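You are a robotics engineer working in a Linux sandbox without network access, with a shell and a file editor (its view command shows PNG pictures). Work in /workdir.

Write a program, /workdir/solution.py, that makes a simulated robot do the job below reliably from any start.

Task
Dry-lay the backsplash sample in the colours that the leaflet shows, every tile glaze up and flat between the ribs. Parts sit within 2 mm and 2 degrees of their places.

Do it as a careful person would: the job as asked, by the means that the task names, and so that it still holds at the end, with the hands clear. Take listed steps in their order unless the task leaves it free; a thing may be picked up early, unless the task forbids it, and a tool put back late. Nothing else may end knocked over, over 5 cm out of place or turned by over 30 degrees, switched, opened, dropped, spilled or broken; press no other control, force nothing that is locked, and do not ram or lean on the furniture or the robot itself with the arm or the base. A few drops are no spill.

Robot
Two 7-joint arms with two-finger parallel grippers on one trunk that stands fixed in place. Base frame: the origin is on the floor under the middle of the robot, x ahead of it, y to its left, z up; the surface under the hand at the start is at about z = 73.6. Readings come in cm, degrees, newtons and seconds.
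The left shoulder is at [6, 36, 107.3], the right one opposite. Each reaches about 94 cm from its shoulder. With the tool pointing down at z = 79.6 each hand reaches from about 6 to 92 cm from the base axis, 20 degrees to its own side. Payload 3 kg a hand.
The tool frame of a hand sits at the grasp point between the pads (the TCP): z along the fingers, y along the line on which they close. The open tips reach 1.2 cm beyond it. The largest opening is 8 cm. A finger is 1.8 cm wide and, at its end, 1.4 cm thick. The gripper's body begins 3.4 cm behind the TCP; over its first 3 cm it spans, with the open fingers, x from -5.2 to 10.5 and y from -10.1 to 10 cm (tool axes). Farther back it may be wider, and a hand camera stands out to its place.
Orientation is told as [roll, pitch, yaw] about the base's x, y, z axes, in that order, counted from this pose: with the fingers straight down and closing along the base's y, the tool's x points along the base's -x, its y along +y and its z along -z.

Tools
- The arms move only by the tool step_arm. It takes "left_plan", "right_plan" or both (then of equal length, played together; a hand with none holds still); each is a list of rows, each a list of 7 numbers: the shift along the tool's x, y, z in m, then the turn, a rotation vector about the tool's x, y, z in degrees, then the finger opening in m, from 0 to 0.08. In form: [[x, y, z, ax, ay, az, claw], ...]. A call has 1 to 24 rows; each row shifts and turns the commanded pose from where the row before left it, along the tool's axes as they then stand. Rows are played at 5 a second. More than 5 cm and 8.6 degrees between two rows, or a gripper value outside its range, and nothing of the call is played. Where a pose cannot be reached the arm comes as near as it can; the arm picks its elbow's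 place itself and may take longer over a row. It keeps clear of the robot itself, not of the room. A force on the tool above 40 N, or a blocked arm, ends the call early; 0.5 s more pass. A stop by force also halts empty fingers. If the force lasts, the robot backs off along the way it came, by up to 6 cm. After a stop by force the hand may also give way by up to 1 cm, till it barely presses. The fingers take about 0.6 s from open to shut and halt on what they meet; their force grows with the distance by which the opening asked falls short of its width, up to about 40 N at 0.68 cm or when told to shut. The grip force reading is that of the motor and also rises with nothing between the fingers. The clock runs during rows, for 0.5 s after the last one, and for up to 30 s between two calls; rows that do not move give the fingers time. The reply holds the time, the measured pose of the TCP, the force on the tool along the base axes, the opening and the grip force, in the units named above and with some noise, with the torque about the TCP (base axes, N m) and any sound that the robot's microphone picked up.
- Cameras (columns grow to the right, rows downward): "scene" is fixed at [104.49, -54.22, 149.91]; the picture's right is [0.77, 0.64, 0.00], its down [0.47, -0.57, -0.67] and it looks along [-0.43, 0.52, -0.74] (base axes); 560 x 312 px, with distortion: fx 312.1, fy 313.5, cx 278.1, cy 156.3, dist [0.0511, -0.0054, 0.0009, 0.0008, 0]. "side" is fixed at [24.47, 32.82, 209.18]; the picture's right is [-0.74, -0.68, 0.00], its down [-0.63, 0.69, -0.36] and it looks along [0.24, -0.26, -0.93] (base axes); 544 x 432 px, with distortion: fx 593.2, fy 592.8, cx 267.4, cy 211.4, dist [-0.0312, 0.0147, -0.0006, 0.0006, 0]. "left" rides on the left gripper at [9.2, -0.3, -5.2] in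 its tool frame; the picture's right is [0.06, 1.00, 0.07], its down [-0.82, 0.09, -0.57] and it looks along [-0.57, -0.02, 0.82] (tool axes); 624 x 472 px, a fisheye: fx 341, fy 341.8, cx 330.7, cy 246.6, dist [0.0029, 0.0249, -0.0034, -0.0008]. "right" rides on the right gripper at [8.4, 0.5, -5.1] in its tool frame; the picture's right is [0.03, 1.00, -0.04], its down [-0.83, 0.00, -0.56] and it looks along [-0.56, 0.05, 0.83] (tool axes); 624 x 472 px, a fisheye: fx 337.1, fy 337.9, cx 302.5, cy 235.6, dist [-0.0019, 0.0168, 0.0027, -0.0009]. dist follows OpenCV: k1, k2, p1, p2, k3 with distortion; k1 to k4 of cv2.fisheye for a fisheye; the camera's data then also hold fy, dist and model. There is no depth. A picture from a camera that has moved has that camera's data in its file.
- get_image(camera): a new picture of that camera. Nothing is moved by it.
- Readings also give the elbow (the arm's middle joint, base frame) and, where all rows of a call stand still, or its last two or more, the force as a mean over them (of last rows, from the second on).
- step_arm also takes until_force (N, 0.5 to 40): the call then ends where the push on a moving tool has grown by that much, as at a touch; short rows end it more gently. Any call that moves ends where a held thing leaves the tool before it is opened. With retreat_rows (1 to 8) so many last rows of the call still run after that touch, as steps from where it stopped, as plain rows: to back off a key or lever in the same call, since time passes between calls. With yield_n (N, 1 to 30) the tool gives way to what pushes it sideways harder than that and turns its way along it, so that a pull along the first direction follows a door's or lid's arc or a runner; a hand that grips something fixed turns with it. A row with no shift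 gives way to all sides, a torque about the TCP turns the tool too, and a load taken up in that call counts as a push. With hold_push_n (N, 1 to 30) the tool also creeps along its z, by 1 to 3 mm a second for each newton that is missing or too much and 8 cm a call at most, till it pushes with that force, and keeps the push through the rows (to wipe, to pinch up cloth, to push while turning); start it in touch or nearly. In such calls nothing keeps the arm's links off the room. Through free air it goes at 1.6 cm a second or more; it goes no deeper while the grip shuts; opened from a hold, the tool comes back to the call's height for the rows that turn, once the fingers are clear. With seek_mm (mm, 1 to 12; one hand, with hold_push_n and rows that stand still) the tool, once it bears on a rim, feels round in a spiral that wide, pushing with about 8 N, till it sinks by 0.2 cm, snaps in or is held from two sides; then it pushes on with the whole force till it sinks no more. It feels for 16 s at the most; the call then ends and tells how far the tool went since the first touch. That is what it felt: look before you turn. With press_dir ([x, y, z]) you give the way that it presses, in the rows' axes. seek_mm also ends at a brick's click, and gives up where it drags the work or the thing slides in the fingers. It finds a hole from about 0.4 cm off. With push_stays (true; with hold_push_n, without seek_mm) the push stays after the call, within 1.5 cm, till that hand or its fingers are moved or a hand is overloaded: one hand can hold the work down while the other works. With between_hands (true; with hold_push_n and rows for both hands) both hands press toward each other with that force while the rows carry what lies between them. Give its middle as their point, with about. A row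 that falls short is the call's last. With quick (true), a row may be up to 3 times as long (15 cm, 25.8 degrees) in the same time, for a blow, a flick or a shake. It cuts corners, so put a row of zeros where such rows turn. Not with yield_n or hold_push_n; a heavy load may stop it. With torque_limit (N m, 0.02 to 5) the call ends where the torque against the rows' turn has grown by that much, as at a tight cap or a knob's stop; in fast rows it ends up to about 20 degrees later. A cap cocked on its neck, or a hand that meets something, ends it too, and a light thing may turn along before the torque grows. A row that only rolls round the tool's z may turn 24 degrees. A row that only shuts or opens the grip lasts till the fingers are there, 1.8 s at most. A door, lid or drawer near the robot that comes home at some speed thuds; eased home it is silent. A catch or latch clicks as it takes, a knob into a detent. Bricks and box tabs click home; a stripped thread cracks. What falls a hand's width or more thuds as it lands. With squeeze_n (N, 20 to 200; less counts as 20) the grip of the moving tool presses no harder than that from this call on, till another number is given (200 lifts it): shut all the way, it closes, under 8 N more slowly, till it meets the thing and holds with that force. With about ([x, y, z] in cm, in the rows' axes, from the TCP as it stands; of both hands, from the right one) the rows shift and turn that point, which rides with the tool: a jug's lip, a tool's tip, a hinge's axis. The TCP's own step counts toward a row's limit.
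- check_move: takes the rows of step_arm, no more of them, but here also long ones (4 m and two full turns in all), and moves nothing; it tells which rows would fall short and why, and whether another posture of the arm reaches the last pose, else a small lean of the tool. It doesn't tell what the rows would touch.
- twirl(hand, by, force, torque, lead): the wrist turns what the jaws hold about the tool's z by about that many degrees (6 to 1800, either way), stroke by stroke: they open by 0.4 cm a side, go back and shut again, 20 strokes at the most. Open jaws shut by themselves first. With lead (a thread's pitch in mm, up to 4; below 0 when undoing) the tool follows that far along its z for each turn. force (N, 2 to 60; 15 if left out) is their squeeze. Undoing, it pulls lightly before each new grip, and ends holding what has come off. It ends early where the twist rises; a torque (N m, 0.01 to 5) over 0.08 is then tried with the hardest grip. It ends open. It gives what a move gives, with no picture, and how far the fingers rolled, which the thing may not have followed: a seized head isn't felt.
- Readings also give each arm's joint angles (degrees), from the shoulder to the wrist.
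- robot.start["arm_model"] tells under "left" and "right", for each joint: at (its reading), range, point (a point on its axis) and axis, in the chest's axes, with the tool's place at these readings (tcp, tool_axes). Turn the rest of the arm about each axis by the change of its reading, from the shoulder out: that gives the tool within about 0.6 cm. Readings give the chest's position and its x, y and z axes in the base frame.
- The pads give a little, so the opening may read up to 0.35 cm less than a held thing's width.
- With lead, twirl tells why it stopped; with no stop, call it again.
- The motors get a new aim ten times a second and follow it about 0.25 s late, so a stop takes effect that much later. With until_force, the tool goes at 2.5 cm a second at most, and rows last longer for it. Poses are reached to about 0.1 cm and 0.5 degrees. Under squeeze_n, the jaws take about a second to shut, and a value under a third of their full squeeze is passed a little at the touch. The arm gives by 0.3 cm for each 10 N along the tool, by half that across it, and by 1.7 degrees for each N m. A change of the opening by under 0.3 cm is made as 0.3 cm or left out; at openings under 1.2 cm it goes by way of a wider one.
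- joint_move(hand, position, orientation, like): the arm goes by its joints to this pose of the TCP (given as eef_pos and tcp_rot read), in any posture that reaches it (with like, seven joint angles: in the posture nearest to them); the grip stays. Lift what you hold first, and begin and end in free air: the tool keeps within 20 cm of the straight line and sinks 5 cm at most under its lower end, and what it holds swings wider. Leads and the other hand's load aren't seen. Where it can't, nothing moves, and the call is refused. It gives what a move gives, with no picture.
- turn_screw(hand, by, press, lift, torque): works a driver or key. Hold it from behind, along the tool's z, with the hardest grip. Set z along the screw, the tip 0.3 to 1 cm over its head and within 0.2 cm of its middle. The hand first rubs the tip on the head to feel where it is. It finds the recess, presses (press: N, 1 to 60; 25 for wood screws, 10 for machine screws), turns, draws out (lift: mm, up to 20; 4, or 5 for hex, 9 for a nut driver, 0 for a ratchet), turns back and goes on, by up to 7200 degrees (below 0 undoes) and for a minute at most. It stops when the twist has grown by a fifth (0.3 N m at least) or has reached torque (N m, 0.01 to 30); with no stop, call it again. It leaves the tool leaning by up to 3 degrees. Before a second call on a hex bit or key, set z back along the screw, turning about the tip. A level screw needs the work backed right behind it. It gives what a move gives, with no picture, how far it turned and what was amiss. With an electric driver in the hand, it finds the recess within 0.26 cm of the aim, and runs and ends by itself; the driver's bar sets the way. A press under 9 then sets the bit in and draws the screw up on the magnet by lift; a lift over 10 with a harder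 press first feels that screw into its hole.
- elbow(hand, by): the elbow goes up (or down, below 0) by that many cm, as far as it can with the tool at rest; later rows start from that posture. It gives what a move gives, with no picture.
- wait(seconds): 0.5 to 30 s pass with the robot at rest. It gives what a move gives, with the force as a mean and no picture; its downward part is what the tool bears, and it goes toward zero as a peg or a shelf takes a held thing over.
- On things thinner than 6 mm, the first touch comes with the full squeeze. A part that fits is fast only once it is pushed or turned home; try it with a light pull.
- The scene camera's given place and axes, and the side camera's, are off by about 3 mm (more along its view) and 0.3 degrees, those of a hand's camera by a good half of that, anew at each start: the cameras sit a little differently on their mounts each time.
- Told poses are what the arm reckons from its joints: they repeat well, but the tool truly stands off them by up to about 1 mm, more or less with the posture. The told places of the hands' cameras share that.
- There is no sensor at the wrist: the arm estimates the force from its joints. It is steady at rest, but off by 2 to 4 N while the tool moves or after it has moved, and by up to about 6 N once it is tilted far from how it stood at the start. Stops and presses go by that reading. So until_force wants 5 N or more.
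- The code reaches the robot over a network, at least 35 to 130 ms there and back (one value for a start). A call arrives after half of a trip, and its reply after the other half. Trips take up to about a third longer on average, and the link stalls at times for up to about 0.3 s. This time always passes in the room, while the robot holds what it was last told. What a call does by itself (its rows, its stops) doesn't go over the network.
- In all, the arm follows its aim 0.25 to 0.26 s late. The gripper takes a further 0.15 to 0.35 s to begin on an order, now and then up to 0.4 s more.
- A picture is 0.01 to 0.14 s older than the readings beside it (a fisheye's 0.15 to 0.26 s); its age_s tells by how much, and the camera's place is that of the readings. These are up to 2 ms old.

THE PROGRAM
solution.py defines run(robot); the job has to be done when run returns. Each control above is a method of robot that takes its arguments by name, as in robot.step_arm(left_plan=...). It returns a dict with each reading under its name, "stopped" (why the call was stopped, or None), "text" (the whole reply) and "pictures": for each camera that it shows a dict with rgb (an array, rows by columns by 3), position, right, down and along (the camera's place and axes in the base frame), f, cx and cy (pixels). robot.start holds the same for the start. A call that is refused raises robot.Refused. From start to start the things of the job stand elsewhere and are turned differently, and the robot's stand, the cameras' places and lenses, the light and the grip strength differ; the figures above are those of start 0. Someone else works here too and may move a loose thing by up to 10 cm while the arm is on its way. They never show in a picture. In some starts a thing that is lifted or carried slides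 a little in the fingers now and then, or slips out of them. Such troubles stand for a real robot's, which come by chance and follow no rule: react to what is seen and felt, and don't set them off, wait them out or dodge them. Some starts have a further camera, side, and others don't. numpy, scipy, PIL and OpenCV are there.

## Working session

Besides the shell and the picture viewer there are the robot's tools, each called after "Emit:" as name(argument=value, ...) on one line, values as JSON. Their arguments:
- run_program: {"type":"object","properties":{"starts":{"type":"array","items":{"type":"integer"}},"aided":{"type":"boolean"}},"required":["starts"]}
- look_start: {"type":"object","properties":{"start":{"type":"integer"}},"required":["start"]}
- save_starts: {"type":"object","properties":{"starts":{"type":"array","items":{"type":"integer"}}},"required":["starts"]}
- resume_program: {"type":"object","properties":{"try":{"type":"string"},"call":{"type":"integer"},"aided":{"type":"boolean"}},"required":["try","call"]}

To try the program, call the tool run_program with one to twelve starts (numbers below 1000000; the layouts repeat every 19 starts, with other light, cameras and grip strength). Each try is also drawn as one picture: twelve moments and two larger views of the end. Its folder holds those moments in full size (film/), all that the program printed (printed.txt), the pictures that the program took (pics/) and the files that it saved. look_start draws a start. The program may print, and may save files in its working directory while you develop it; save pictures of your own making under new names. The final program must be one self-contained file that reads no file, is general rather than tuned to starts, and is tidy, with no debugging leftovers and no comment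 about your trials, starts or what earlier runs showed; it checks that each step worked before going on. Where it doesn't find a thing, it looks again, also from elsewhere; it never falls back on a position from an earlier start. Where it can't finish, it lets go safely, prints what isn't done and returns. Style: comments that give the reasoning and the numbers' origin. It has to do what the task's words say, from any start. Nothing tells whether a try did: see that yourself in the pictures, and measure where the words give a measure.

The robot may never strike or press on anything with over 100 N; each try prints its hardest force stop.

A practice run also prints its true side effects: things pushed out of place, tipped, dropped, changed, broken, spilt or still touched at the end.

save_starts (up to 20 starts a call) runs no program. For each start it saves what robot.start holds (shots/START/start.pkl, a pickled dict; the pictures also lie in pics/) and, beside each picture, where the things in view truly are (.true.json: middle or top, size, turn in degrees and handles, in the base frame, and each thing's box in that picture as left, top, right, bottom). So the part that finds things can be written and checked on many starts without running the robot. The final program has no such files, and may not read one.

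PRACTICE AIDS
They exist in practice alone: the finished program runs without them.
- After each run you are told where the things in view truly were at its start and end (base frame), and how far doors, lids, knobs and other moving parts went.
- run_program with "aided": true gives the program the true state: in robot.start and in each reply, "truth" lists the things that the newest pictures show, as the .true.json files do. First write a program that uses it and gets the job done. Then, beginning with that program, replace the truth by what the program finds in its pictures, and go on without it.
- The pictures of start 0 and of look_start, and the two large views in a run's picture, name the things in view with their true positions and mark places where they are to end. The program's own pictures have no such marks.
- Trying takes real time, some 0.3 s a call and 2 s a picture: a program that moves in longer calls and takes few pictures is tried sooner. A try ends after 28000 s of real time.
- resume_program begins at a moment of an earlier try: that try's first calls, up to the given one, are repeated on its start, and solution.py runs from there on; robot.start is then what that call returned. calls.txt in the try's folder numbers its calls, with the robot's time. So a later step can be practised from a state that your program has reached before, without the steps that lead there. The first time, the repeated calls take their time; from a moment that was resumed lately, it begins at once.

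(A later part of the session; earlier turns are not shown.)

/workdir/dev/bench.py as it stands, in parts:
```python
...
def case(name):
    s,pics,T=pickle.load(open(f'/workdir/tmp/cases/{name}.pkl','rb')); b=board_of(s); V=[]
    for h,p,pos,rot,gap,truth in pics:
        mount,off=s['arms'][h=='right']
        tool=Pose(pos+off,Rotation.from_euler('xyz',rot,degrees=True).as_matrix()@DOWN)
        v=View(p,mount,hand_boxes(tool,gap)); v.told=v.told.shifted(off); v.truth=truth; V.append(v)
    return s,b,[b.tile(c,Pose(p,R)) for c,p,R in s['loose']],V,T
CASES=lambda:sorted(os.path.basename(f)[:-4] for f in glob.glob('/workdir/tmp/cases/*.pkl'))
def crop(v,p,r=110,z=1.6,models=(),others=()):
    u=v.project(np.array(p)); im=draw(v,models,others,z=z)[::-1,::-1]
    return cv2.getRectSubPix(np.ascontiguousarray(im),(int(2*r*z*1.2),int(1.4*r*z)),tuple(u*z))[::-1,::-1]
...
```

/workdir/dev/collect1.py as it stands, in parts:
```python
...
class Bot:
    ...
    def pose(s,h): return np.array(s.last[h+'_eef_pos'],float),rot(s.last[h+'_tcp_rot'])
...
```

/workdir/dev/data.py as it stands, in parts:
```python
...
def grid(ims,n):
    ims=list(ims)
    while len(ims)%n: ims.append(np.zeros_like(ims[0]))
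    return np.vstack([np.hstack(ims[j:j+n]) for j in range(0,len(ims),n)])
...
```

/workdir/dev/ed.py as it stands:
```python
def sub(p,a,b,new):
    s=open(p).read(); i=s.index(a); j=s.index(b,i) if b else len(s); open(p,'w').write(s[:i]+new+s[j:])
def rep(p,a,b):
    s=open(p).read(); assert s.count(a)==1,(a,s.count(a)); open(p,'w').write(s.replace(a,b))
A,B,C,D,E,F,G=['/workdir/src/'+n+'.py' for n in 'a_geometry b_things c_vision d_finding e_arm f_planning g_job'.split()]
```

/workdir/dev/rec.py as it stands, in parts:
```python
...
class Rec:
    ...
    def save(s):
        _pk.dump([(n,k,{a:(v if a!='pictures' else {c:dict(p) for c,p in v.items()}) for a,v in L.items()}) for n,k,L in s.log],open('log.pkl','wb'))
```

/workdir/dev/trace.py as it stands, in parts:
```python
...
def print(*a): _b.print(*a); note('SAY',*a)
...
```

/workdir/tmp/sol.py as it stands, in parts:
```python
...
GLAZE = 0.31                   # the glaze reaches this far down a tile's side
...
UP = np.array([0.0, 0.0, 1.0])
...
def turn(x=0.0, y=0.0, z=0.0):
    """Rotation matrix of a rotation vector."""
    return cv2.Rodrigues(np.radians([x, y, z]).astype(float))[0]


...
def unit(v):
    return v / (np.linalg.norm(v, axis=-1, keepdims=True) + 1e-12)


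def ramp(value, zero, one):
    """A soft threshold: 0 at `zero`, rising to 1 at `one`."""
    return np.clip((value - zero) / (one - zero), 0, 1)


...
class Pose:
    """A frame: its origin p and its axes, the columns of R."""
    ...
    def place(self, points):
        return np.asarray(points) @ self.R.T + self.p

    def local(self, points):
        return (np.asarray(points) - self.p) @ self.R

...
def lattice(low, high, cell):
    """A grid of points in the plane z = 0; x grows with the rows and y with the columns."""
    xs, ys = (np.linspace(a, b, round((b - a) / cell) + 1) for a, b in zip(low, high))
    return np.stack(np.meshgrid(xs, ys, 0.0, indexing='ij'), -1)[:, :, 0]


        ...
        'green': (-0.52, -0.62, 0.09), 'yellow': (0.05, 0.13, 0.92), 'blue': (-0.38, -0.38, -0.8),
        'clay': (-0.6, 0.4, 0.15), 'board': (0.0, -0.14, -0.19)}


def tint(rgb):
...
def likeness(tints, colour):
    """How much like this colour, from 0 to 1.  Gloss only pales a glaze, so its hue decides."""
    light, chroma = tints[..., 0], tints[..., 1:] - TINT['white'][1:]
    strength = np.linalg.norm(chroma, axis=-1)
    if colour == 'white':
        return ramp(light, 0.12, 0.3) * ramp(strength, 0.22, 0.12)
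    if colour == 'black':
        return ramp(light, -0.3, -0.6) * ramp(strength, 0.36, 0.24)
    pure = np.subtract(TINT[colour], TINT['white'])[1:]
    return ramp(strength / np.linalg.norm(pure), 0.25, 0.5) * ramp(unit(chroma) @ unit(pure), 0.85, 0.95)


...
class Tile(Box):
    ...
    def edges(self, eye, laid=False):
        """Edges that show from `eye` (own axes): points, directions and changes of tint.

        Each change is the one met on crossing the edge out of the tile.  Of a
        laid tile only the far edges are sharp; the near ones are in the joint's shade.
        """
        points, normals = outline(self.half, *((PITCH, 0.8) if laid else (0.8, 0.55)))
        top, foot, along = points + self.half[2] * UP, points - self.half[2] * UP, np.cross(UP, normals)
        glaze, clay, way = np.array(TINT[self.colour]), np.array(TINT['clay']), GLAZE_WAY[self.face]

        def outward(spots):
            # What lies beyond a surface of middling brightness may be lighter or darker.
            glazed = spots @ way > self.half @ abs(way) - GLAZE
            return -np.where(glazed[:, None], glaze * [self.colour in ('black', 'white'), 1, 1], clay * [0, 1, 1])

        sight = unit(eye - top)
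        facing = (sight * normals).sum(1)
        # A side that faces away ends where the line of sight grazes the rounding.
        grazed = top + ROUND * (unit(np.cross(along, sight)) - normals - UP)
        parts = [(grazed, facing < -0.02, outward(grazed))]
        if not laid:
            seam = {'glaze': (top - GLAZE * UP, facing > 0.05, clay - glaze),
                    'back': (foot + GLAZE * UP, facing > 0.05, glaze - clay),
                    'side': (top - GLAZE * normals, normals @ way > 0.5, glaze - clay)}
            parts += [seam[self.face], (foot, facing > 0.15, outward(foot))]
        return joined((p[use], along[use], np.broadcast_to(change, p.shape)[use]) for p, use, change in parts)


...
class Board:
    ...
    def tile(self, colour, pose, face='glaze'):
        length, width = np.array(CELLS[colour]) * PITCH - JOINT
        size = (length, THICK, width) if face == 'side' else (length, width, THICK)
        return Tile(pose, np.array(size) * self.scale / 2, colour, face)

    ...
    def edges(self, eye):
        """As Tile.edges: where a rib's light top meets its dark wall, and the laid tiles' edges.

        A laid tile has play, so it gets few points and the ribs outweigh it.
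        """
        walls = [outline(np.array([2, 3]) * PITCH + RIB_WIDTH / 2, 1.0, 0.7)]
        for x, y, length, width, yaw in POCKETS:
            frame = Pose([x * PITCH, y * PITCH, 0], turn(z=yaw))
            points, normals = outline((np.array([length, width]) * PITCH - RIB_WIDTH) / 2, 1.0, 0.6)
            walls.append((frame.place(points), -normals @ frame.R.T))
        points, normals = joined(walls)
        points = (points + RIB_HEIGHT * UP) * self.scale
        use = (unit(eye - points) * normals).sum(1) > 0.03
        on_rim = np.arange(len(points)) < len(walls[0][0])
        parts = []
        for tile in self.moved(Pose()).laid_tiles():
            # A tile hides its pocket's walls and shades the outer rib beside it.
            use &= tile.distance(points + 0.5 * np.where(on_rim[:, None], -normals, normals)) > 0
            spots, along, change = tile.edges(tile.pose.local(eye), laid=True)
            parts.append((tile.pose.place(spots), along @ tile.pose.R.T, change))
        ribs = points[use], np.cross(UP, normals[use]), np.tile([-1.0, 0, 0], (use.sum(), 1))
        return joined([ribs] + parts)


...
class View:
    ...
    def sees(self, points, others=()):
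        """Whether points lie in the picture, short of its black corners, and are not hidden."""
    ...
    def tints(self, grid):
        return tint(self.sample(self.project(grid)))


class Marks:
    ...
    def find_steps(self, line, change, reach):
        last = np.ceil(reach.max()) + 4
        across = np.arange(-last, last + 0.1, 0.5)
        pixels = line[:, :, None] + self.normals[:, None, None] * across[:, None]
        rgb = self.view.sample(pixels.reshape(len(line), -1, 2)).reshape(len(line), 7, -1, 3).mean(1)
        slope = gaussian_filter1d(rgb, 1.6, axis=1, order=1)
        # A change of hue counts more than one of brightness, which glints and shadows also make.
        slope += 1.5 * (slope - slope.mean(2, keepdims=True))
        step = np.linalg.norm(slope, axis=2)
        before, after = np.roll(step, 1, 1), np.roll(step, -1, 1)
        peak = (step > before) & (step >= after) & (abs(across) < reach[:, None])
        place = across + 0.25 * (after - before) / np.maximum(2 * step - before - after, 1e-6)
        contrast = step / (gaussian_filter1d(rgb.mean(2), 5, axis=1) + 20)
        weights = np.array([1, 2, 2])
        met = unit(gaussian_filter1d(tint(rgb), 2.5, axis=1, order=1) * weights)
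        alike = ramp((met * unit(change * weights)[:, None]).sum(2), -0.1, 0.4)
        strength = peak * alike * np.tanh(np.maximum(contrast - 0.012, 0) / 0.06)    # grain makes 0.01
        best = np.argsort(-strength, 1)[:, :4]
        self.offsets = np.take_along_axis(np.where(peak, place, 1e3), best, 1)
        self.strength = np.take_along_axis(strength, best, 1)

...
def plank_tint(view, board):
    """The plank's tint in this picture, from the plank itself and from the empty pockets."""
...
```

```bash
cd /workdir/dev; cp -r ../src ../tmp/src_017; python - <<'E'
from ed import *
rep(B,"glaze * [self.colour in ('black', 'white'), 1, 1]","glaze * [self.colour == 'white', 1, 1] * (self.colour != 'black')")
rep(C,"        strength = peak * alike *","        alike[~change.any(1)] = 1\n        strength = peak * alike *")
E
python t_close.py | grep black
```

```text
locate black  n118 xy 0.68 0.43 mm max 1.9  yaw 0.54 max 4.0  sup [0.43 0.85 0.95 1.  ] 010_start17:210 017_start6:76
pick   black  n 63 xy 0.45 0.23 mm max 1.2  yaw 0.35 max 1.0  sup [0.86 0.96 1.   1.  ] 010_start17:66 010_start14:67
aim_at black  n 67 xy 0.53 0.16 mm max 1.6  yaw 0.11 max 0.3  sup [0.9  0.99 1.   1.  ] 015_start16:73 010_start10:1065
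```

```bash
cd /workdir/dev; cat > v2.py <<'E'
from bench import *
seen=set()
for n in CASES():
    s,b,loose,V,T=case(n)
    for q in T:
        if q['tilt']>80:
            t=b.tile(q['name'].split()[0],Pose(q['centre'],turn(z=q['yaw'])),'back' if q['tilt']>120 else 'side')
            g=t.pose.place(lattice(.4-t.half[:2],t.half[:2]-.4,.3)+t.half[2]*UP)
            print(n,t.face,*[np.median(v.tints(g)-plank_tint(v,b),(0,1)) for v in V])
    if n[:-5] not in seen:
        g=b.pose.place(lattice((-26,-15),(-16,15),1)-2.35*UP); o=[np.median((v.tints(g)-plank_tint(v,b))[v.sees(g)],0) for v in V if v.sees(g).sum()>30]
        if o: seen.add(n[:-5]); print('     table',n,*o[:2])
E
python v2.py
```

```text
     table 009_start1_0140 [0.19 0.01 0.19] [0.19 0.01 0.19]
     table 009_start3_0186 [-0.13  0.09  0.13] [-0.1   0.09  0.13]
010_start0_0076 side [-0.03  0.25  0.1 ] [-0.02  0.24  0.08] [-0.08  0.24  0.09] [-0.04  0.24  0.08]
     table 010_start0_0218 [0.07 0.03 0.12]
     table 010_start10_0173 [-0.03  0.11  0.03]
010_start14_0069 back [-0.03  0.34  0.15] [0.03 0.34 0.15] [-0.01  0.34  0.15] [-0.02  0.34  0.14]
     table 010_start14_0069 [0.18 0.07 0.21]
     table 010_start17_0251 [-0.07  0.06  0.08]
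011_start14_0166 back [-0.09  0.34  0.14] [-0.08  0.34  0.15] [-0.04  0.34  0.15] [-0.11  0.34  0.14]
     table 011_start14_0275 [0.12 0.07 0.21] [0.07 0.07 0.21]
     table 015_start2_0215 [0.03 0.1  0.02]
     table 017_start15_0070 [0.19 0.08 0.05] [0.24 0.07 0.05]
     table 017_start5_0071 [0.07 0.08 0.04]
017_start5_0104 side [-0.03  0.24  0.14] [-0.03  0.24  0.14] [-0.04  0.23  0.13] [-0.04  0.23  0.12]
017_start5_0230 back [-0.04  0.23  0.13] [-0.07  0.23  0.14] [-0.06  0.23  0.14] [-0.07  0.24  0.14]
017_start6_0206 side [-0.09  0.23  0.14] [-0.09  0.21  0.13]
     table 017_start6_0254 [0.08 0.1  0.01] [ 0.13  0.09 -0.  ]
017_start6_0840 back [-0.14  0.22  0.12] [-0.13  0.21  0.11] [-0.16  0.22  0.12] [-0.15  0.22  0.12]
     table 017_start7_0327 [0.03 0.12 0.08] [0.05 0.13 0.08]
```

```bash
cd /workdir/dev; python - <<'E'
from ed import *
sub(B,"        def outward(spots):","        sight = unit(eye - top)",'''        def outward(spots):
            # Only white is sure to be lighter than what lies beyond, and black, which mirrors
            # the lamps, is not even sure to be darker: it gets zeros, which stand for any change.
            glazed = spots @ way > self.half @ abs(way) - GLAZE
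            sure = {'white': 1, 'black': 0}.get(self.colour, hue)
            return -np.where(glazed[:, None], glaze * sure, clay * hue)

''')
rep(B,"GLAZE_WAY[self.face]\n","GLAZE_WAY[self.face]\n        hue = np.array([0, 1, 1])\n")
rep(B,"'back': (foot + GLAZE * UP, facing > 0.05, glaze - clay),","'back': (top, facing > 0.05, DARKER),")
rep(B,"            parts += [seam[self.face], (foot, facing > 0.15, outward(foot))]","            # A glazed foot is lost in the tile's shadow.\n            parts += [seam[self.face], (foot, (facing > 0.15) & (self.face != 'back'), outward(foot))]")
rep(B,"'board': (0.0, -0.14, -0.19)}\n","'board': (0.0, -0.14, -0.19)}\nDARKER = (-1.0, 0.0, 0.0)\n")
rep(B,"np.tile([-1.0, 0, 0], (use.sum(), 1))","np.tile(DARKER, (use.sum(), 1))")
rep(B,"""    return ramp(strength / np.linalg.norm(pure), 0.25, 0.5) * ramp(unit(chroma) @ unit(pure), 0.85, 0.95)
""","""    hue = ramp(unit(chroma) @ unit(pure), 0.85, 0.95)
    if colour == 'clay':       # wood has nearly the same hue, but only half as much red
        return hue * ramp(tints[..., 1], 0.08, 0.18)
    return hue * ramp(strength / np.linalg.norm(pure), 0.25, 0.5)
""")
E
cat > bb.sh <<'E'
#!/bin/bash
cd /workdir/dev; export OMP_NUM_THREADS=1; python -c "import data"; python t_bench.py 0 "$@" > ../tmp/b0.txt 2>&1 & sleep 3; python t_bench.py 1 "$@" > ../tmp/b1.txt 2>&1; wait; cat ../tmp/b0.txt ../tmp/b1.txt
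E
chmod +x bb.sh; ./bb.sh
```

```text
010_start14_0069 4 black back err 0.08 tilt 0/180 sup 0.95 yaw 91/-89
010_start14_1051 FALSE black side [ 15.19 -12.25  -0.11] t0
010_start17_0465 2 blue glaze err 0.15 tilt 3/0 sup 0.98 yaw -13/168
017_start6_0596 2 green glaze err 0.21 tilt 25/22 sup 0.89 yaw 4/-177
017_start6_0840 4 red back err 0.07 tilt 0/180 sup 1.00 yaw 93/-87
58 of 60 time 189 [0.81 0.89 0.96]
009_start1_0162 2 black glaze err 0.16 tilt 21/24 sup 0.91 yaw 92/-86
010_start0_0076 4 black side err 0.06 tilt 0/90 sup 0.99 yaw -94/-94
010_start14_0546 FALSE black side [ 15.15 -12.29  -0.11] t0
010_start14_0988 FALSE black side [ 15.12 -12.22  -0.11] t0
010_start14_1360 FALSE black glaze [  8.12 -10.03   1.47] t41
011_start14_0166 4 black back err 0.11 tilt 0/180 sup 0.98 yaw 91/-89
011_start14_0342 2 green glaze err 0.14 tilt 9/12 sup 0.86 yaw 144/-37
017_start5_0104 4 black side err 0.12 tilt 0/90 sup 0.99 yaw -113/-113
017_start5_0230 4 black back err 0.17 tilt 0/180 sup 1.00 yaw 72/-108
017_start6_0206 2 black side err 0.07 tilt 0/90 sup 1.00 yaw -88/-88
58 of 60 time 185 [0.81 0.88 0.98]
```

```bash
cd /workdir/dev; cat > v3.py <<'E'
from bench import *
ims=[]
for n,p in(('010_start14_0546',[15.15,-12.29,-.11]),('010_start14_1360',[8.12,-10.03,1.47])):
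    s,b,loose,V,T=case(n)
    print(n,[(q['name'],b.pose.local(q['centre']),q['tilt']) for v in V[:1] for q in v.truth if 'black' in q['name']],[(t.colour,b.pose.local(t.pose.p),t.pose.tilt) for t in loose if t.colour=='black'])
    ims+=[crop(v,b.pose.place(p),r=90,z=2.2) for v in V]
save('a.png',grid(ims,4))
E
python v3.py
```

```text
010_start14_0546 [('black border tile', array([ 15.95, -12.72,  -0.55]), 180), ('black border tile', array([ 9.01, 10.13,  0.65]), 0), ('black border tile', array([ 9.06, -0.11,  0.65]), 0)] []
010_start14_1360 [('black border tile', array([ 15.94, -12.7 ,  -0.55]), 180), ('black border tile', array([ 8.97, 10.25,  0.65]), 0), ('black border tile', array([9.02, 0.01, 0.65]), 0)] []
```

View /workdir/tmp/a.png

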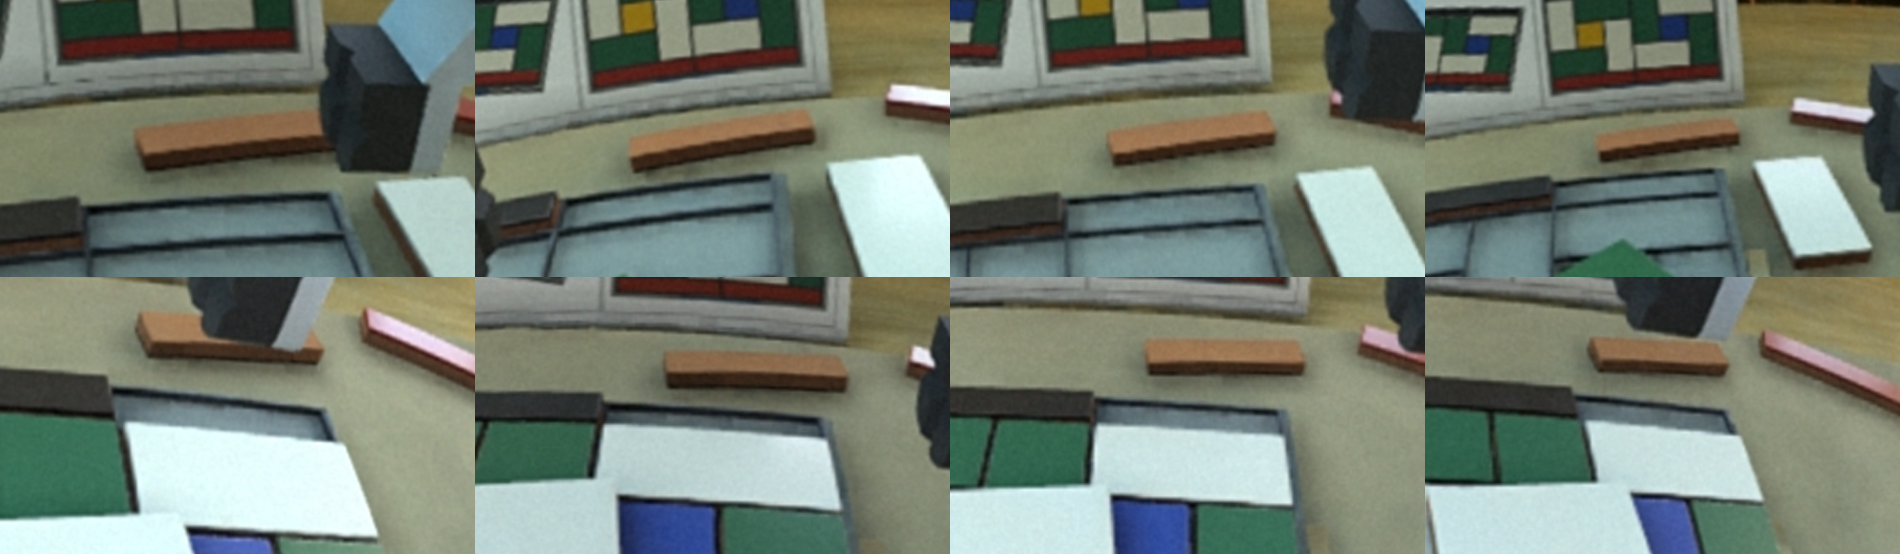

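```bash
cd /workdir; diff -r tmp/src_017 src; grep -n -i 'force\b.*40\|40 N' runs/017_start*/detail.txt | cut -c1-220 | head
```

```text
diff -r tmp/src_017/b_things.py src/b_things.py
8a9
> DARKER = (-1.0, 0.0, 0.0)
25c26,29
<     return ramp(strength / np.linalg.norm(pure), 0.25, 0.5) * ramp(unit(chroma) @ unit(pure), 0.85, 0.95)
---
>     hue = ramp(unit(chroma) @ unit(pure), 0.85, 0.95)
>     if colour == 'clay':       # wood has nearly the same hue, but only half as much red
>         return hue * ramp(tints[..., 1], 0.08, 0.18)
>     return hue * ramp(strength / np.linalg.norm(pure), 0.25, 0.5)
53a58
>         hue = np.array([0, 1, 1])
56c61,62
<             # What lies beyond a surface of middling brightness may be lighter or darker.
---
>             # Only white is sure to be lighter than what lies beyond, and black, which mirrors
>             # the lamps, is not even sure to be darker: it gets zeros, which stand for any change.
58c64,65
<             return -np.where(glazed[:, None], glaze * [self.colour in ('black', 'white'), 1, 1], clay * [0, 1, 1])
---
>             sure = {'white': 1, 'black': 0}.get(self.colour, hue)
>             return -np.where(glazed[:, None], glaze * sure, clay * hue)
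67c74
<                     'back': (foot + GLAZE * UP, facing > 0.05, glaze - clay),
---
>                     'back': (top, facing > 0.05, DARKER),
69c76,77
<             parts += [seam[self.face], (foot, facing > 0.15, outward(foot))]
---
>             # A glazed foot is lost in the tile's shadow.
>             parts += [seam[self.face], (foot, (facing > 0.15) & (self.face != 'back'), outward(foot))]
133c141
<         ribs = points[use], np.cross(UP, normals[use]), np.tile([-1.0, 0, 0], (use.sum(), 1))
---
>         ribs = points[use], np.cross(UP, normals[use]), np.tile(DARKER, (use.sum(), 1))
diff -r tmp/src_017/c_vision.py src/c_vision.py
88a89
>         alike[~change.any(1)] = 1
runs/017_start6/detail.txt:274:  locate black -1.2 24.1 -5.8 -11.5 -0.3 0.8 sup 0.40 n 36 [74.56  2.95 76.33] 92.7
runs/017_start6/detail.txt:277:  locate black -0.1 8.9 -4.6 -27.1 0.1 0.0 sup 0.40 n 78 [75.96  3.11 75.75] 92.0
runs/017_start6/detail.txt:920:    658 1160.1 r 4 {} [62.23, -23.76, 78.21] [14.8, 0.4, 13.8] F [-0.3, 0.1, 6.1] g 2.48 stopped in row 2 (right hand): the force on the tool passed its limit at 40 N (the reading
```

```bash
cd /workdir; for s in 15 6; do echo == $s; grep 'locate\|SAY\|TRUTH\|plan \|fit pick' runs/017_start$s/detail.txt | cut -c1-140 | grep 'bla\|red' | awk '!(/TRUTH/ && c[$2 int($4)]++>2)' | head -70; done
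```

```text
== 15
 plan fetch right bla [ 83.77 -14.23  76.02] y99 t0 hold [0.   0.14 1.37] 6 slack 1.5
  locate black 2.0 -0.8 -0.2 -0.1 0.1 -0.0 sup 1.00 n 21 [ 83.82 -14.02  76.  ] 99.3
  fit pick black 0.1 -0.5 -0.3 0.0 -0.2 -0.9 sup 1.00 n 19 sd [0.26 0.14 0.24]
SAY Tile 1 (black): INJECTED DROP.
 plan fetch left bla [83.45 10.24 76.03] y128 t0 hold [ 0.3  -0.    1.64] 14 slack 2.4
  locate black 0.2 -0.2 -0.2 -0.0 -0.0 0.0 sup 0.79 n 31 [83.45 10.27 76.01] 128.3
  locate black 0.2 -0.2 -0.4 -0.0 0.1 -0.0 sup 0.64 n 51 [83.45 10.27 75.99] 128.3
  fit pick black -1.8 -0.3 0.0 -0.0 0.0 0.4 sup 0.87 n 17 sd [0.45 0.34 0.63]
 plan lay left bla [52.58  8.62 74.9 ] y91 t0 hold [0.   0.   1.48] 0 slack 25.5
  locate black 1.7 0.0 -0.3 0.0 -0.0 -0.2 sup 0.91 n 31 [52.57  8.8  74.86] 91.1
  fit pick black -0.3 -0.1 -0.0 0.0 -0.0 0.0 sup 0.95 n 18 sd [0.27 0.19 0.33]
 plan slide right bla [84.72 -0.21 75.98] y60 t0 lean 30 [-0.72  0.69  0.03]
  locate black 0.7 1.3 0.0 -0.0 -0.0 -0.0 sup 0.98 n 25 [84.64 -0.08 75.99] 60.2
 plan fetch right bla [83.92  0.61 76.02] y60 t0 hold [-2.7   0.13  1.53] 15 slack 0.9
  locate black -0.3 -0.8 -0.2 0.0 0.1 -0.2 sup 1.00 n 20 [83.98  0.55 76.  ] 60.0
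  fit pick black 1.4 -0.0 -0.1 0.0 0.1 0.0 sup 1.00 n 14 sd [0.79 0.16 0.24]
SAY Tile 2 (black): INJECTED DROP.
TRUTH black [-1.13  6.62  0.98] yaw -107 tilt 0 | err 0.05 yaw 73 tilt 0
 plan lay right bla [67.11  3.57 77.65] y73 t0 hold [0.   0.   1.48] 0 slack 7.4
  locate black 0.9 -0.8 -0.1 -0.0 0.1 -0.2 sup 0.75 n 31 [67.21  3.63 77.64] 73.1
  locate black 1.0 -0.5 -0.4 -0.0 0.1 0.3 sup 0.72 n 60 [67.19  3.65 77.6 ] 73.5
  fit pick black 0.2 -0.3 -0.1 0.0 -0.1 0.6 sup 0.58 n 14 sd [0.32 0.31 0.58]
SAY Tile 2 (black): the black tile is not between the fingers.
TRUTH black [-1.04  6.63  0.98] yaw -106 tilt 0 | err 0.07 yaw 73 tilt 0
 plan lay right bla [67.2   3.54 77.64] y73 t0 hold [0.   0.   1.48] 0 slack 7.4
  locate black 0.8 -0.8 -0.0 -0.0 0.0 -0.1 sup 0.75 n 31 [67.3   3.6  77.64] 73.3
  locate black 0.9 -0.6 -0.4 -0.0 0.1 0.4 sup 0.71 n 62 [67.28  3.62 77.61] 73.7
  fit pick black 0.1 -0.2 -0.2 0.0 -0.1 0.0 sup 0.69 n 14 sd [0.32 0.31 0.68]
SAY Tile 3 (black): no black tile can be got at.
TRUTH black [-12.82  -1.32  -1.72] yaw -91 tilt 0 | err 1.04 yaw 93 tilt 48
 plan slide right bla [56.   -4.62 75.87] y93 t48 lean 0 [1.29 0.01 1.05]
  locate black 2.1 4.0 1.4 3.6 -1.6 -3.2 sup 0.76 n 17 [55.62 -4.42 75.66] 88.3
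  locate black 1.8 4.3 0.2 1.9 1.9 -2.5 sup 0.73 n 53 [55.69 -4.45 75.55] 89.3
 plan slide right bla [55.69 -4.45 75.55] y89 t46 lean 0 [1.31 0.04 1.24]
  locate black 0.5 -0.3 1.4 2.4 -3.3 -0.5 sup 0.73 n 17 [55.61 -4.4  75.67] 88.6
  locate black 0.4 4.9 -4.8 45.8 -1.4 0.4 sup 0.57 n 75 [55.69 -4.43 74.87] 89.0
SAY Tile 3 (black): the black tile is not where it was.
SAY Tile 3 (black): no black tile can be got at.
TRUTH black [-12.84  -1.24  -1.72] yaw -91 tilt 0 | err 0.67 yaw 88 tilt 39
 plan slide right bla [55.62 -4.65 75.57] y88 t39 lean 0 [-1.87  0.72 -0.67]
  locate black -1.0 -0.7 1.3 -6.4 1.7 0.8 sup 0.76 n 17 [55.59 -4.75 75.71] 88.9
  locate black 0.6 3.7 -5.8 38.8 2.1 0.0 sup 0.59 n 72 [55.69 -4.56 74.88] 88.9
SAY Tile 3 (black): the black tile is not where it was.
TRUTH black [-12.84  -1.25  -1.72] yaw -91 tilt 0 | err 21.50 
SAY Tile 3 (black): no black tile can be got at.
SAY Tile 3 (black): no black tile can be got at.
SAY Tile 3 (black): no black tile can be got at.
SAY Tile 3 (black): no black tile can be got at.
 plan lay right red [ 84.63 -32.73  76.01] y87 t0 hold [0.   0.   1.48] 0 slack 1.4
  locate red 1.2 0.2 -0.1 -0.1 0.1 0.2 sup 0.97 n 26 [ 84.62 -32.61  76.  ] 87.3
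  fit pick red 1.3 -0.1 0.1 -0.0 0.1 0.4 sup 1.00 n 22 sd [0.14 0.13 0.15]
SAY Tile 14 (red): INJECTED DROP.
TRUTH red [-2.07 -4.93  1.68] yaw -90 tilt 0 | err 0.16 yaw 90 tilt 0
 plan lay right red [66.64 -8.06 78.29] y90 t0 hold [0.   0.   1.48] 0 slack 13.5
  locate red 1.1 0.7 -0.1 -0.2 0.1 -0.1 sup 1.00 n 43 [66.58 -7.95 78.27] 89.6
  fit pick red 0.0 -0.6 0.2 -0.0 0.3 -0.4 sup 1.00 n 22 sd [0.14 0.13 0.16]
 plan slide left red [85.46 22.2  76.01] y87 t0 lean 10 [-4.   -0.09  0.  ]
  locate red 1.0 -0.3 0.3 -0.0 -0.0 -0.1 sup 1.00 n 57 [85.49 22.3  76.04] 86.6
 plan lay left red [81.5  22.21 76.04] y87 t0 hold [0.   0.   1.48] 0 slack 3.3
  locate red 0.3 -0.2 -0.3 -0.1 -0.0 -3.7 sup 1.00 n 26 [81.52 22.24 76.01] 82.9
  fit pick red -0.3 -0.2 0.1 0.0 0.0 0.0 sup 1.00 n 29 sd [0.16 0.1  0.12]
SAY Tile 15 (red): INJECTED DROP.
 plan lay left red [73.3  19.74 76.02] y83 t0 hold [0.   0.   1.48] 0 slack 10.7
  locate red 0.2 0.7 -0.0 -0.2 0.0 -0.0 sup 1.00 n 43 [73.24 19.77 76.02] 83.4
  fit pick red -0.1 0.1 0.2 -0.0 0.0 0.2 sup 1.00 n 29 sd [0.15 0.1  0.12]
 plan slide right bla [55.61 -4.58 74.9 ] y89 t0 lean 35 [-1.86  0.73 -0.01]
  locate black -0.8 0.7 -0.4 -0.0 0.0 0.5 sup 0.66 n 35 [55.54 -4.65 74.87] 89.0
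  locate black 0.3 0.8 -0.8 -0.0 -0.0 0.3 sup 0.85 n 59 [55.53 -4.55 74.82] 88.9
 plan lay right bla [53.66 -3.82 74.82] y89 t0 hold [0.   0.   1.48] 0 slack 22.1
  locate black -0.2 -2.6 0.6 0.0 0.1 -0.9 sup 0.87 n 31 [53.93 -3.84 74.87] 87.9
== 6
 plan slide left bla [77.48 16.06 75.73] y63 t0 lean 0 [-0.44  0.9   0.02]
  locate black 0.3 -0.4 -0.3 0.0 -0.0 -0.1 sup 1.00 n 39 [77.52 16.07 75.7 ] 62.8
 plan lay left bla [77.09 16.97 75.72] y63 t0 hold [0.   0.   1.48] 0 slack 6.4
  locate black -1.1 0.2 -0.1 -0.0 -0.0 -0.5 sup 0.93 n 31 [77.02 16.88 75.72] 62.3
  fit pick black -0.3 0.1 -0.0 0.0 -0.0 -0.1 sup 0.94 n 18 sd [0.24 0.18 0.31]
SAY Tile 1 (black): INJECTED DROP.
TRUTH black [ 5.82 11.88  1.04] yaw 95 tilt 0 | err 0.10 yaw 95 tilt 0
 plan lay left bla [67.79 12.83 77.37] y95 t0 hold [0.   0.   1.48] 0 slack 14.2
  locate black -0.4 1.7 0.3 -0.0 -0.0 -0.3 sup 0.82 n 31 [67.63 12.78 77.4 ] 94.7
  fit pick black -0.7 0.1 -0.2 0.0 0.0 -0.9 sup 0.93 n 19 sd [0.25 0.17 0.27]
 plan lay right bla [79.7  -9.57 75.74] y137 t0 hold [0.   0.   1.48] 0 slack 1.8
  locate black 0.5 -0.4 -0.1 -0.1 0.1 0.7 sup 0.93 n 31 [79.7  -9.51 75.73] 138.0
  fit pick black -0.4 -0.1 -0.1 -0.0 0.0 0.1 sup 0.78 n 18 sd [0.22 0.29 0.5 ]
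SAY Tile 2 (black): INJECTED DROP.
TRUTH black [  8.   -10.95   1.04] yaw 138 tilt 0 | err 0.04 yaw 137 tilt 0
 plan lay right bla [71.22 -9.94 77.4 ] y137 t0 hold [0.   0.   1.48] 0 slack 10.0
  locate black 0.0 -0.5 -0.2 -0.0 0.1 0.1 sup 0.92 n 31 [71.26 -9.9  77.39] 137.5
  fit pick black -1.0 -0.4 -0.1 -0.0 0.1 -0.4 sup 0.81 n 18 sd [0.22 0.19 0.31]
SAY Tile 2 (black): the tile slipped out of the fingers.
TRUTH black [8.55 0.03 0.54] yaw -86 tilt 0 | err 0.40 yaw 92 tilt 10
 plan slide right bla [79.25 -0.74 75.74] y118 t0 lean 10 [-1.74  3.6   0.01]
  locate black 0.2 -0.1 0.3 0.0 0.0 -0.2 sup 1.00 n 39 [79.25 -0.72 75.77] 118.0
 plan lay left bla [77.51  2.88 75.78] y118 t0 hold [0.   0.   1.48] 0 slack 1.3
  locate black -0.8 1.8 -0.3 -0.1 -0.0 -0.4 sup 0.82 n 20 [77.39  2.73 75.75] 117.6
  fit pick black -0.9 -0.9 -0.1 -0.0 0.0 0.3 sup 0.67 n 18 sd [0.25 0.35 0.57]
SAY Tile 3 (black): INJECTED DROP.
TRUTH black [12.42  1.76 -0.26] yaw -88 tilt 26 | err 0.12 yaw 92 tilt 26
 plan slide left bla [75.    3.08 76.03] y92 t26 lean 0 [ 2.    0.12 -0.28]
  locate black -0.4 0.3 -0.1 1.1 0.0 -0.1 sup 1.00 n 36 [74.97  3.04 76.03] 92.0
 plan slide left bla [76.97  3.16 75.76] y92 t27 lean 0 [-1.   -0.06 -0.01]
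  locate black -1.2 24.1 -5.8 -11.5 -0.3 0.8 sup 0.40 n 36 [74.56  2.95 76.33] 92.7
  locate black -0.1 8.9 -4.6 -27.1 0.1 0.0 sup 0.40 n 78 [75.96  3.11 75.75] 92.0
SAY Tile 3 (black): the black tile is not where it was.
TRUTH black [13.32  1.72 -0.16] yaw -88 tilt 90 | err 5.13 
 plan slide right bla [ 57.58 -15.09  77.02] y-168 t43 lean 0 [ 1.   -0.06  0.24]
  locate black 0.4 4.7 1.3 12.6 0.3 -6.1 sup 0.65 n 31 [ 57.61 -15.53  76.79] -177.2
  locate black 0.6 4.8 1.2 12.7 0.0 -6.0 sup 0.59 n 65 [ 57.59 -15.53  76.78] -177.1
SAY Tile 3 (black): the black tile is not where it was.
TRUTH black [13.37  1.8  -0.16] yaw -88 tilt 90 | err 0.13 yaw -88 tilt 0
 plan fetch left blaSIDE [75.79  3.04 76.31] y-88 t0 hold [0.   0.   1.99] 0 slack 3.0
  locate black -0.4 0.3 -0.4 -0.0 -0.0 0.3 sup 0.95 n 31 [75.82  3.08 76.27] -87.9
  fit pick black 0.2 0.6 0.2 -0.0 -0.1 0.3 sup 1.00 n 25 sd [0.26 0.11 0.19]
 plan lay left bla [46.48 -3.25 74.62] y93 t0 hold [0.   0.   1.48] 0 slack 23.2
  locate black -0.8 -0.3 -0.0 -0.0 -0.0 0.1 sup 0.84 n 31 [46.51 -3.33 74.61] 93.2
  fit pick black -0.8 -0.3 -0.1 0.0 0.1 -0.3 sup 1.00 n 18 sd [0.24 0.18 0.31]
 plan lay left red [76.09 30.84 75.74] y101 t0 hold [0.   0.   1.48] 0 slack 9.7
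  locate red -0.5 -0.1 -0.0 -0.1 -0.1 -0.1 sup 1.00 n 43 [76.11 30.8  75.74] 100.6
  fit pick red -1.2 -0.2 0.2 -0.0 -0.0 -0.1 sup 1.00 n 29 sd [0.14 0.1  0.11]
SAY Tile 14 (red): the tile slipped out of the fingers.
 plan lay left red [70.39 30.54 75.71] y100 t0 hold [0.   0.   1.48] 0 slack 15.3
  locate red -0.4 0.5 0.3 -0.1 -0.0 -0.2 sup 1.00 n 43 [70.35 30.49 75.75] 99.8
  fit pick red -0.7 -0.1 0.1 -0.0 -0.0 -0.1 sup 1.00 n 29 sd [0.14 0.1  0.11]
SAY Tile 14 (red): the tile slipped out of the fingers.
TRUTH red [-14.75  -0.81  -1.76] yaw -87 tilt 180 | err 41.57 
 plan lay right red [ 81.29 -25.82  75.75] y88 t0 hold [0.   0.   1.48] 0 slack 4.0
  locate red 1.2 0.9 0.2 -0.2 -0.0 0.1 sup 1.00 n 40 [ 81.21 -25.7   75.78] 87.9
  fit pick red 0.2 0.0 0.6 -0.0 0.1 -0.1 sup 0.99 n 30 sd [0.12 0.09 0.1 ]
SAY Tile 15 (red): no red tile can be got at.
TRUTH red [-14.74  -0.82  -1.76] yaw -87 tilt 180 | err 10.50 
SAY Tile 15 (red): no red tile can be got at.
TRUTH red [-14.76  -0.86  -1.76] yaw -87 tilt 180 | err 10.07 
 plan lay right red [53.79  6.32 78.01] y93 t0 hold [0.   0.   1.48] 0 slack 16.4
  locate red 8.9 -1.0 0.4 0.0 0.0 0.2 sup 0.66 n 43 [53.84  7.21 78.05] 92.9
  locate red 7.1 0.1 0.7 -0.0 0.0 0.1 sup 0.64 n 76 [53.75  7.03 78.09] 92.9
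  fit pick red 2.6 -0.4 0.0 -0.0 -0.1 0.2 sup 0.83 n 21 sd [0.13 0.24 0.27]
SAY Tile 15 (red): the red tile is not between the fingers.
SAY Tile 15 (red): no red tile can be got at.
SAY Tile 15 (red): no red tile can be got at.
SAY Not done: Tile 15 (red).
```

```bash
cd /workdir; sed -n 895,945p runs/017_start6/detail.txt | cut -c1-200; grep -n '^ *65[6-9]' runs/017_start6/calls.txt | cut -c1-400
```

```text
    643 1140.2 r 5 {} [61.05, -22.4, 80.6] [-0.2, -0.3, 33.4] F [-0.5, -1.0, -1.7] g 4.54 
  release [  -4.65 -105.76   22.05]
    644 1141.4 r 1 {} [61.05, -22.4, 80.6] [-0.2, 0.2, 33.4] F [-0.8, -1.1, -0.1] g 5.24 
SAY Tile 11 (white): INJECTED DROP.
 survey [ 61.   -22.36  80.57]
    645 1142.3 r 1 {} [61.04, -22.39, 80.7] [-0.2, 0.2, 33.4] F [-0.4, -0.7, -0.1] g 5.24 
    646 1144.9 r 8 {} [58.74, -17.54, 91.4] [-0.2, -0.1, 3.5] F [0.5, -1.0, -0.2] g 7.99 
    647 get_image
    648 1147.2 r 8 {} [52.36, -27.95, 91.38] [-0.2, -0.1, 3.6] F [0.6, -0.2, -0.8] g 7.99 
    649 get_image
  fit follow_board board -0.4 -0.6 0.7 0.0 -0.0 -0.2 sup 0.92 n 234 sd [0.16 0.16 0.08]
 surveyed 5 whi [ 72.41 -26.55  75.8 ] y166 t0; gre [ 58.05 -18.77  75.8 ] y2 t0; red [76.09 30.84 75.74] y101 t0; red [ 81.29 -25.82  75.75] y88 t0; whi [ 62.07 -23.28  76.42] y13 t16
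TRUTH white [ -1.83 -23.67  -0.06] yaw -167 tilt 16 | err 0.15 yaw 13 tilt 16
 plan lay right whi [ 62.07 -23.28  76.42] y13 t16 hold [0.   0.   1.48] 0 slack 21.8
    650 1150.3 r 8 {} [62.18, -23.73, 82.85] [15.5, 0.5, 13.1] F [0.1, -1.0, 0.6] g 7.99 
    651 get_image
  locate white -0.2 -0.0 0.3 -0.6 -0.1 0.3 sup 1.00 n 37 [ 62.05 -23.3   76.45] 13.1
  fit confirm green -0.3 -0.4 0.2 0.0 -0.1 0.3 sup 0.82 n 32 sd [0.19 0.26 0.36]
    652 1152.5 r 5 {} [62.23, -24.03, 82.32] [15.2, 0.4, 13.1] F [0.4, 0.7, 0.6] g 4.89 
    653 1154.8 r 3 {'until_force': 9} [62.26, -24.03, 78.98] [15.2, 0.4, 13.1] F [-0.3, -0.7, 0.8] g 4.89 
    654 1155.8 r 2 {} [62.27, -24.04, 79.12] [15.2, 0.4, 13.6] F [-0.5, -0.9, 0.2] g 4.89 
    655 1157.3 r 3 {'until_force': 6} [62.2, -23.7, 77.92] [15.2, 0.4, 13.6] F [-0.6, -0.1, -0.5] g 4.89 
    656 1159.1 r 1 {} [62.2, -23.71, 77.93] [15.2, 0.4, 13.6] F [-0.5, -0.2, -0.6] g 4.54 
    657 get_image
  fit pick white -0.0 0.0 -0.0 0.1 -0.2 -0.2 sup 1.00 n 29 sd [0.16 0.1  0.16]
    658 1160.1 r 4 {} [62.23, -23.76, 78.21] [14.8, 0.4, 13.8] F [-0.3, 0.1, 6.1] g 2.48 stopped in row 2 (right hand): the force on the tool passed its limit at 40 N (the reading
SAY Tile 11 (white): the tile slipped out of the fingers.
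 survey [ 62.18 -23.72  78.18]
    659 1161.2 r 2 {} [62.18, -23.76, 81.9] [15.4, 0.5, 13.7] F [-0.2, -0.4, -0.3] g 0.0 
    660 1164.0 r 8 {} [59.91, -18.92, 91.26] [0.4, 0.2, 3.0] F [0.0, -0.5, 0.3] g 7.99 
    661 get_image
    662 1166.3 r 8 {} [53.51, -29.25, 91.18] [0.4, 0.2, 3.0] F [-0.5, -0.7, -1.1] g 7.99 
    663 get_image
  fit follow_board board 0.5 0.2 0.6 0.0 -0.0 -0.0 sup 0.89 n 219 sd [0.17 0.17 0.08]
 surveyed 5 whi [ 72.41 -26.55  75.8 ] y166 t0; gre [ 58.03 -18.81  75.82] y3 t0; red [76.09 30.84 75.74] y101 t0; red [ 81.29 -25.82  75.75] y88 t0; whi [ 62.35 -23.83  75.76] y17 t0
 plan lay right whi [ 72.41 -26.55  75.8 ] y166 t0 hold [0.   0.   1.48] 0 slack 12.9
    664 1171.3 r 10 {} [72.38, -26.61, 82.08] [0.3, 0.5, -14.4] F [0.7, -2.0, -0.7] g 7.99 
    665 get_image
  locate white 0.5 0.0 0.1 0.0 0.1 -0.0 sup 1.00 n 37 [ 72.35 -26.54  75.81] 165.5
    666 1173.1 r 5 {} [72.25, -26.61, 80.56] [0.3, 0.5, -14.9] F [-0.2, -0.8, -0.4] g 4.89 
    667 1175.0 r 3 {'until_force': 9} [72.35, -26.59, 78.32] [0.3, 0.4, -14.9] F [-0.7, -0.4, 1.1] g 4.89 
    668 1176.0 r 2 {} [72.43, -26.54, 78.5] [-0.1, 0.1, -14.4] F [-0.5, -0.4, 0.0] g 4.89 
    669 1177.1 r 2 {} [72.39, -26.68, 78.5] [0.3, -0.2, -14.4] F [0.3, -0.9, -0.7] g 4.89 
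    670 1178.1 r 2 {} [72.42, -26.55, 78.51] [-0.1, 0.1, -14.4] F [0.1, -0.2, 0.0] g 4.89 
    671 1179.6 r 3 {'until_force': 6} [72.44, -26.57, 77.35] [-0.1, 0.1, -14.4] F [0.4, -0.2, -0.2] g 4.89 
    672 1181.4 r 1 {} [72.43, -26.58, 77.36] [0.0, 0.1, -14.4] F [0.5, 0.1, -0.1] g 4.54 
    673 get_image
  fit pick white 0.6 -0.3 0.4 0.0 0.1 -0.1 sup 1.00 n 27 sd [0.16 0.1  0.17]
    674 1183.0 r 4 {} [72.38, -26.48, 80.64] [0.0, 0.2, -14.4] F [0.2, -0.2, -2.4] g 4.54 
    675 1187.2 r 18 {} [64.38, -11.09, 80.64] [0.0, 0.2, 93.0] F [1.4, -0.4, -0.9] g 4.54 
    676 get_image
656:656 1159.1 s step_arm
657:657 1159.2 s get_image
658:658 1160.1 s step_arm
659:659 1161.2 s step_arm
```

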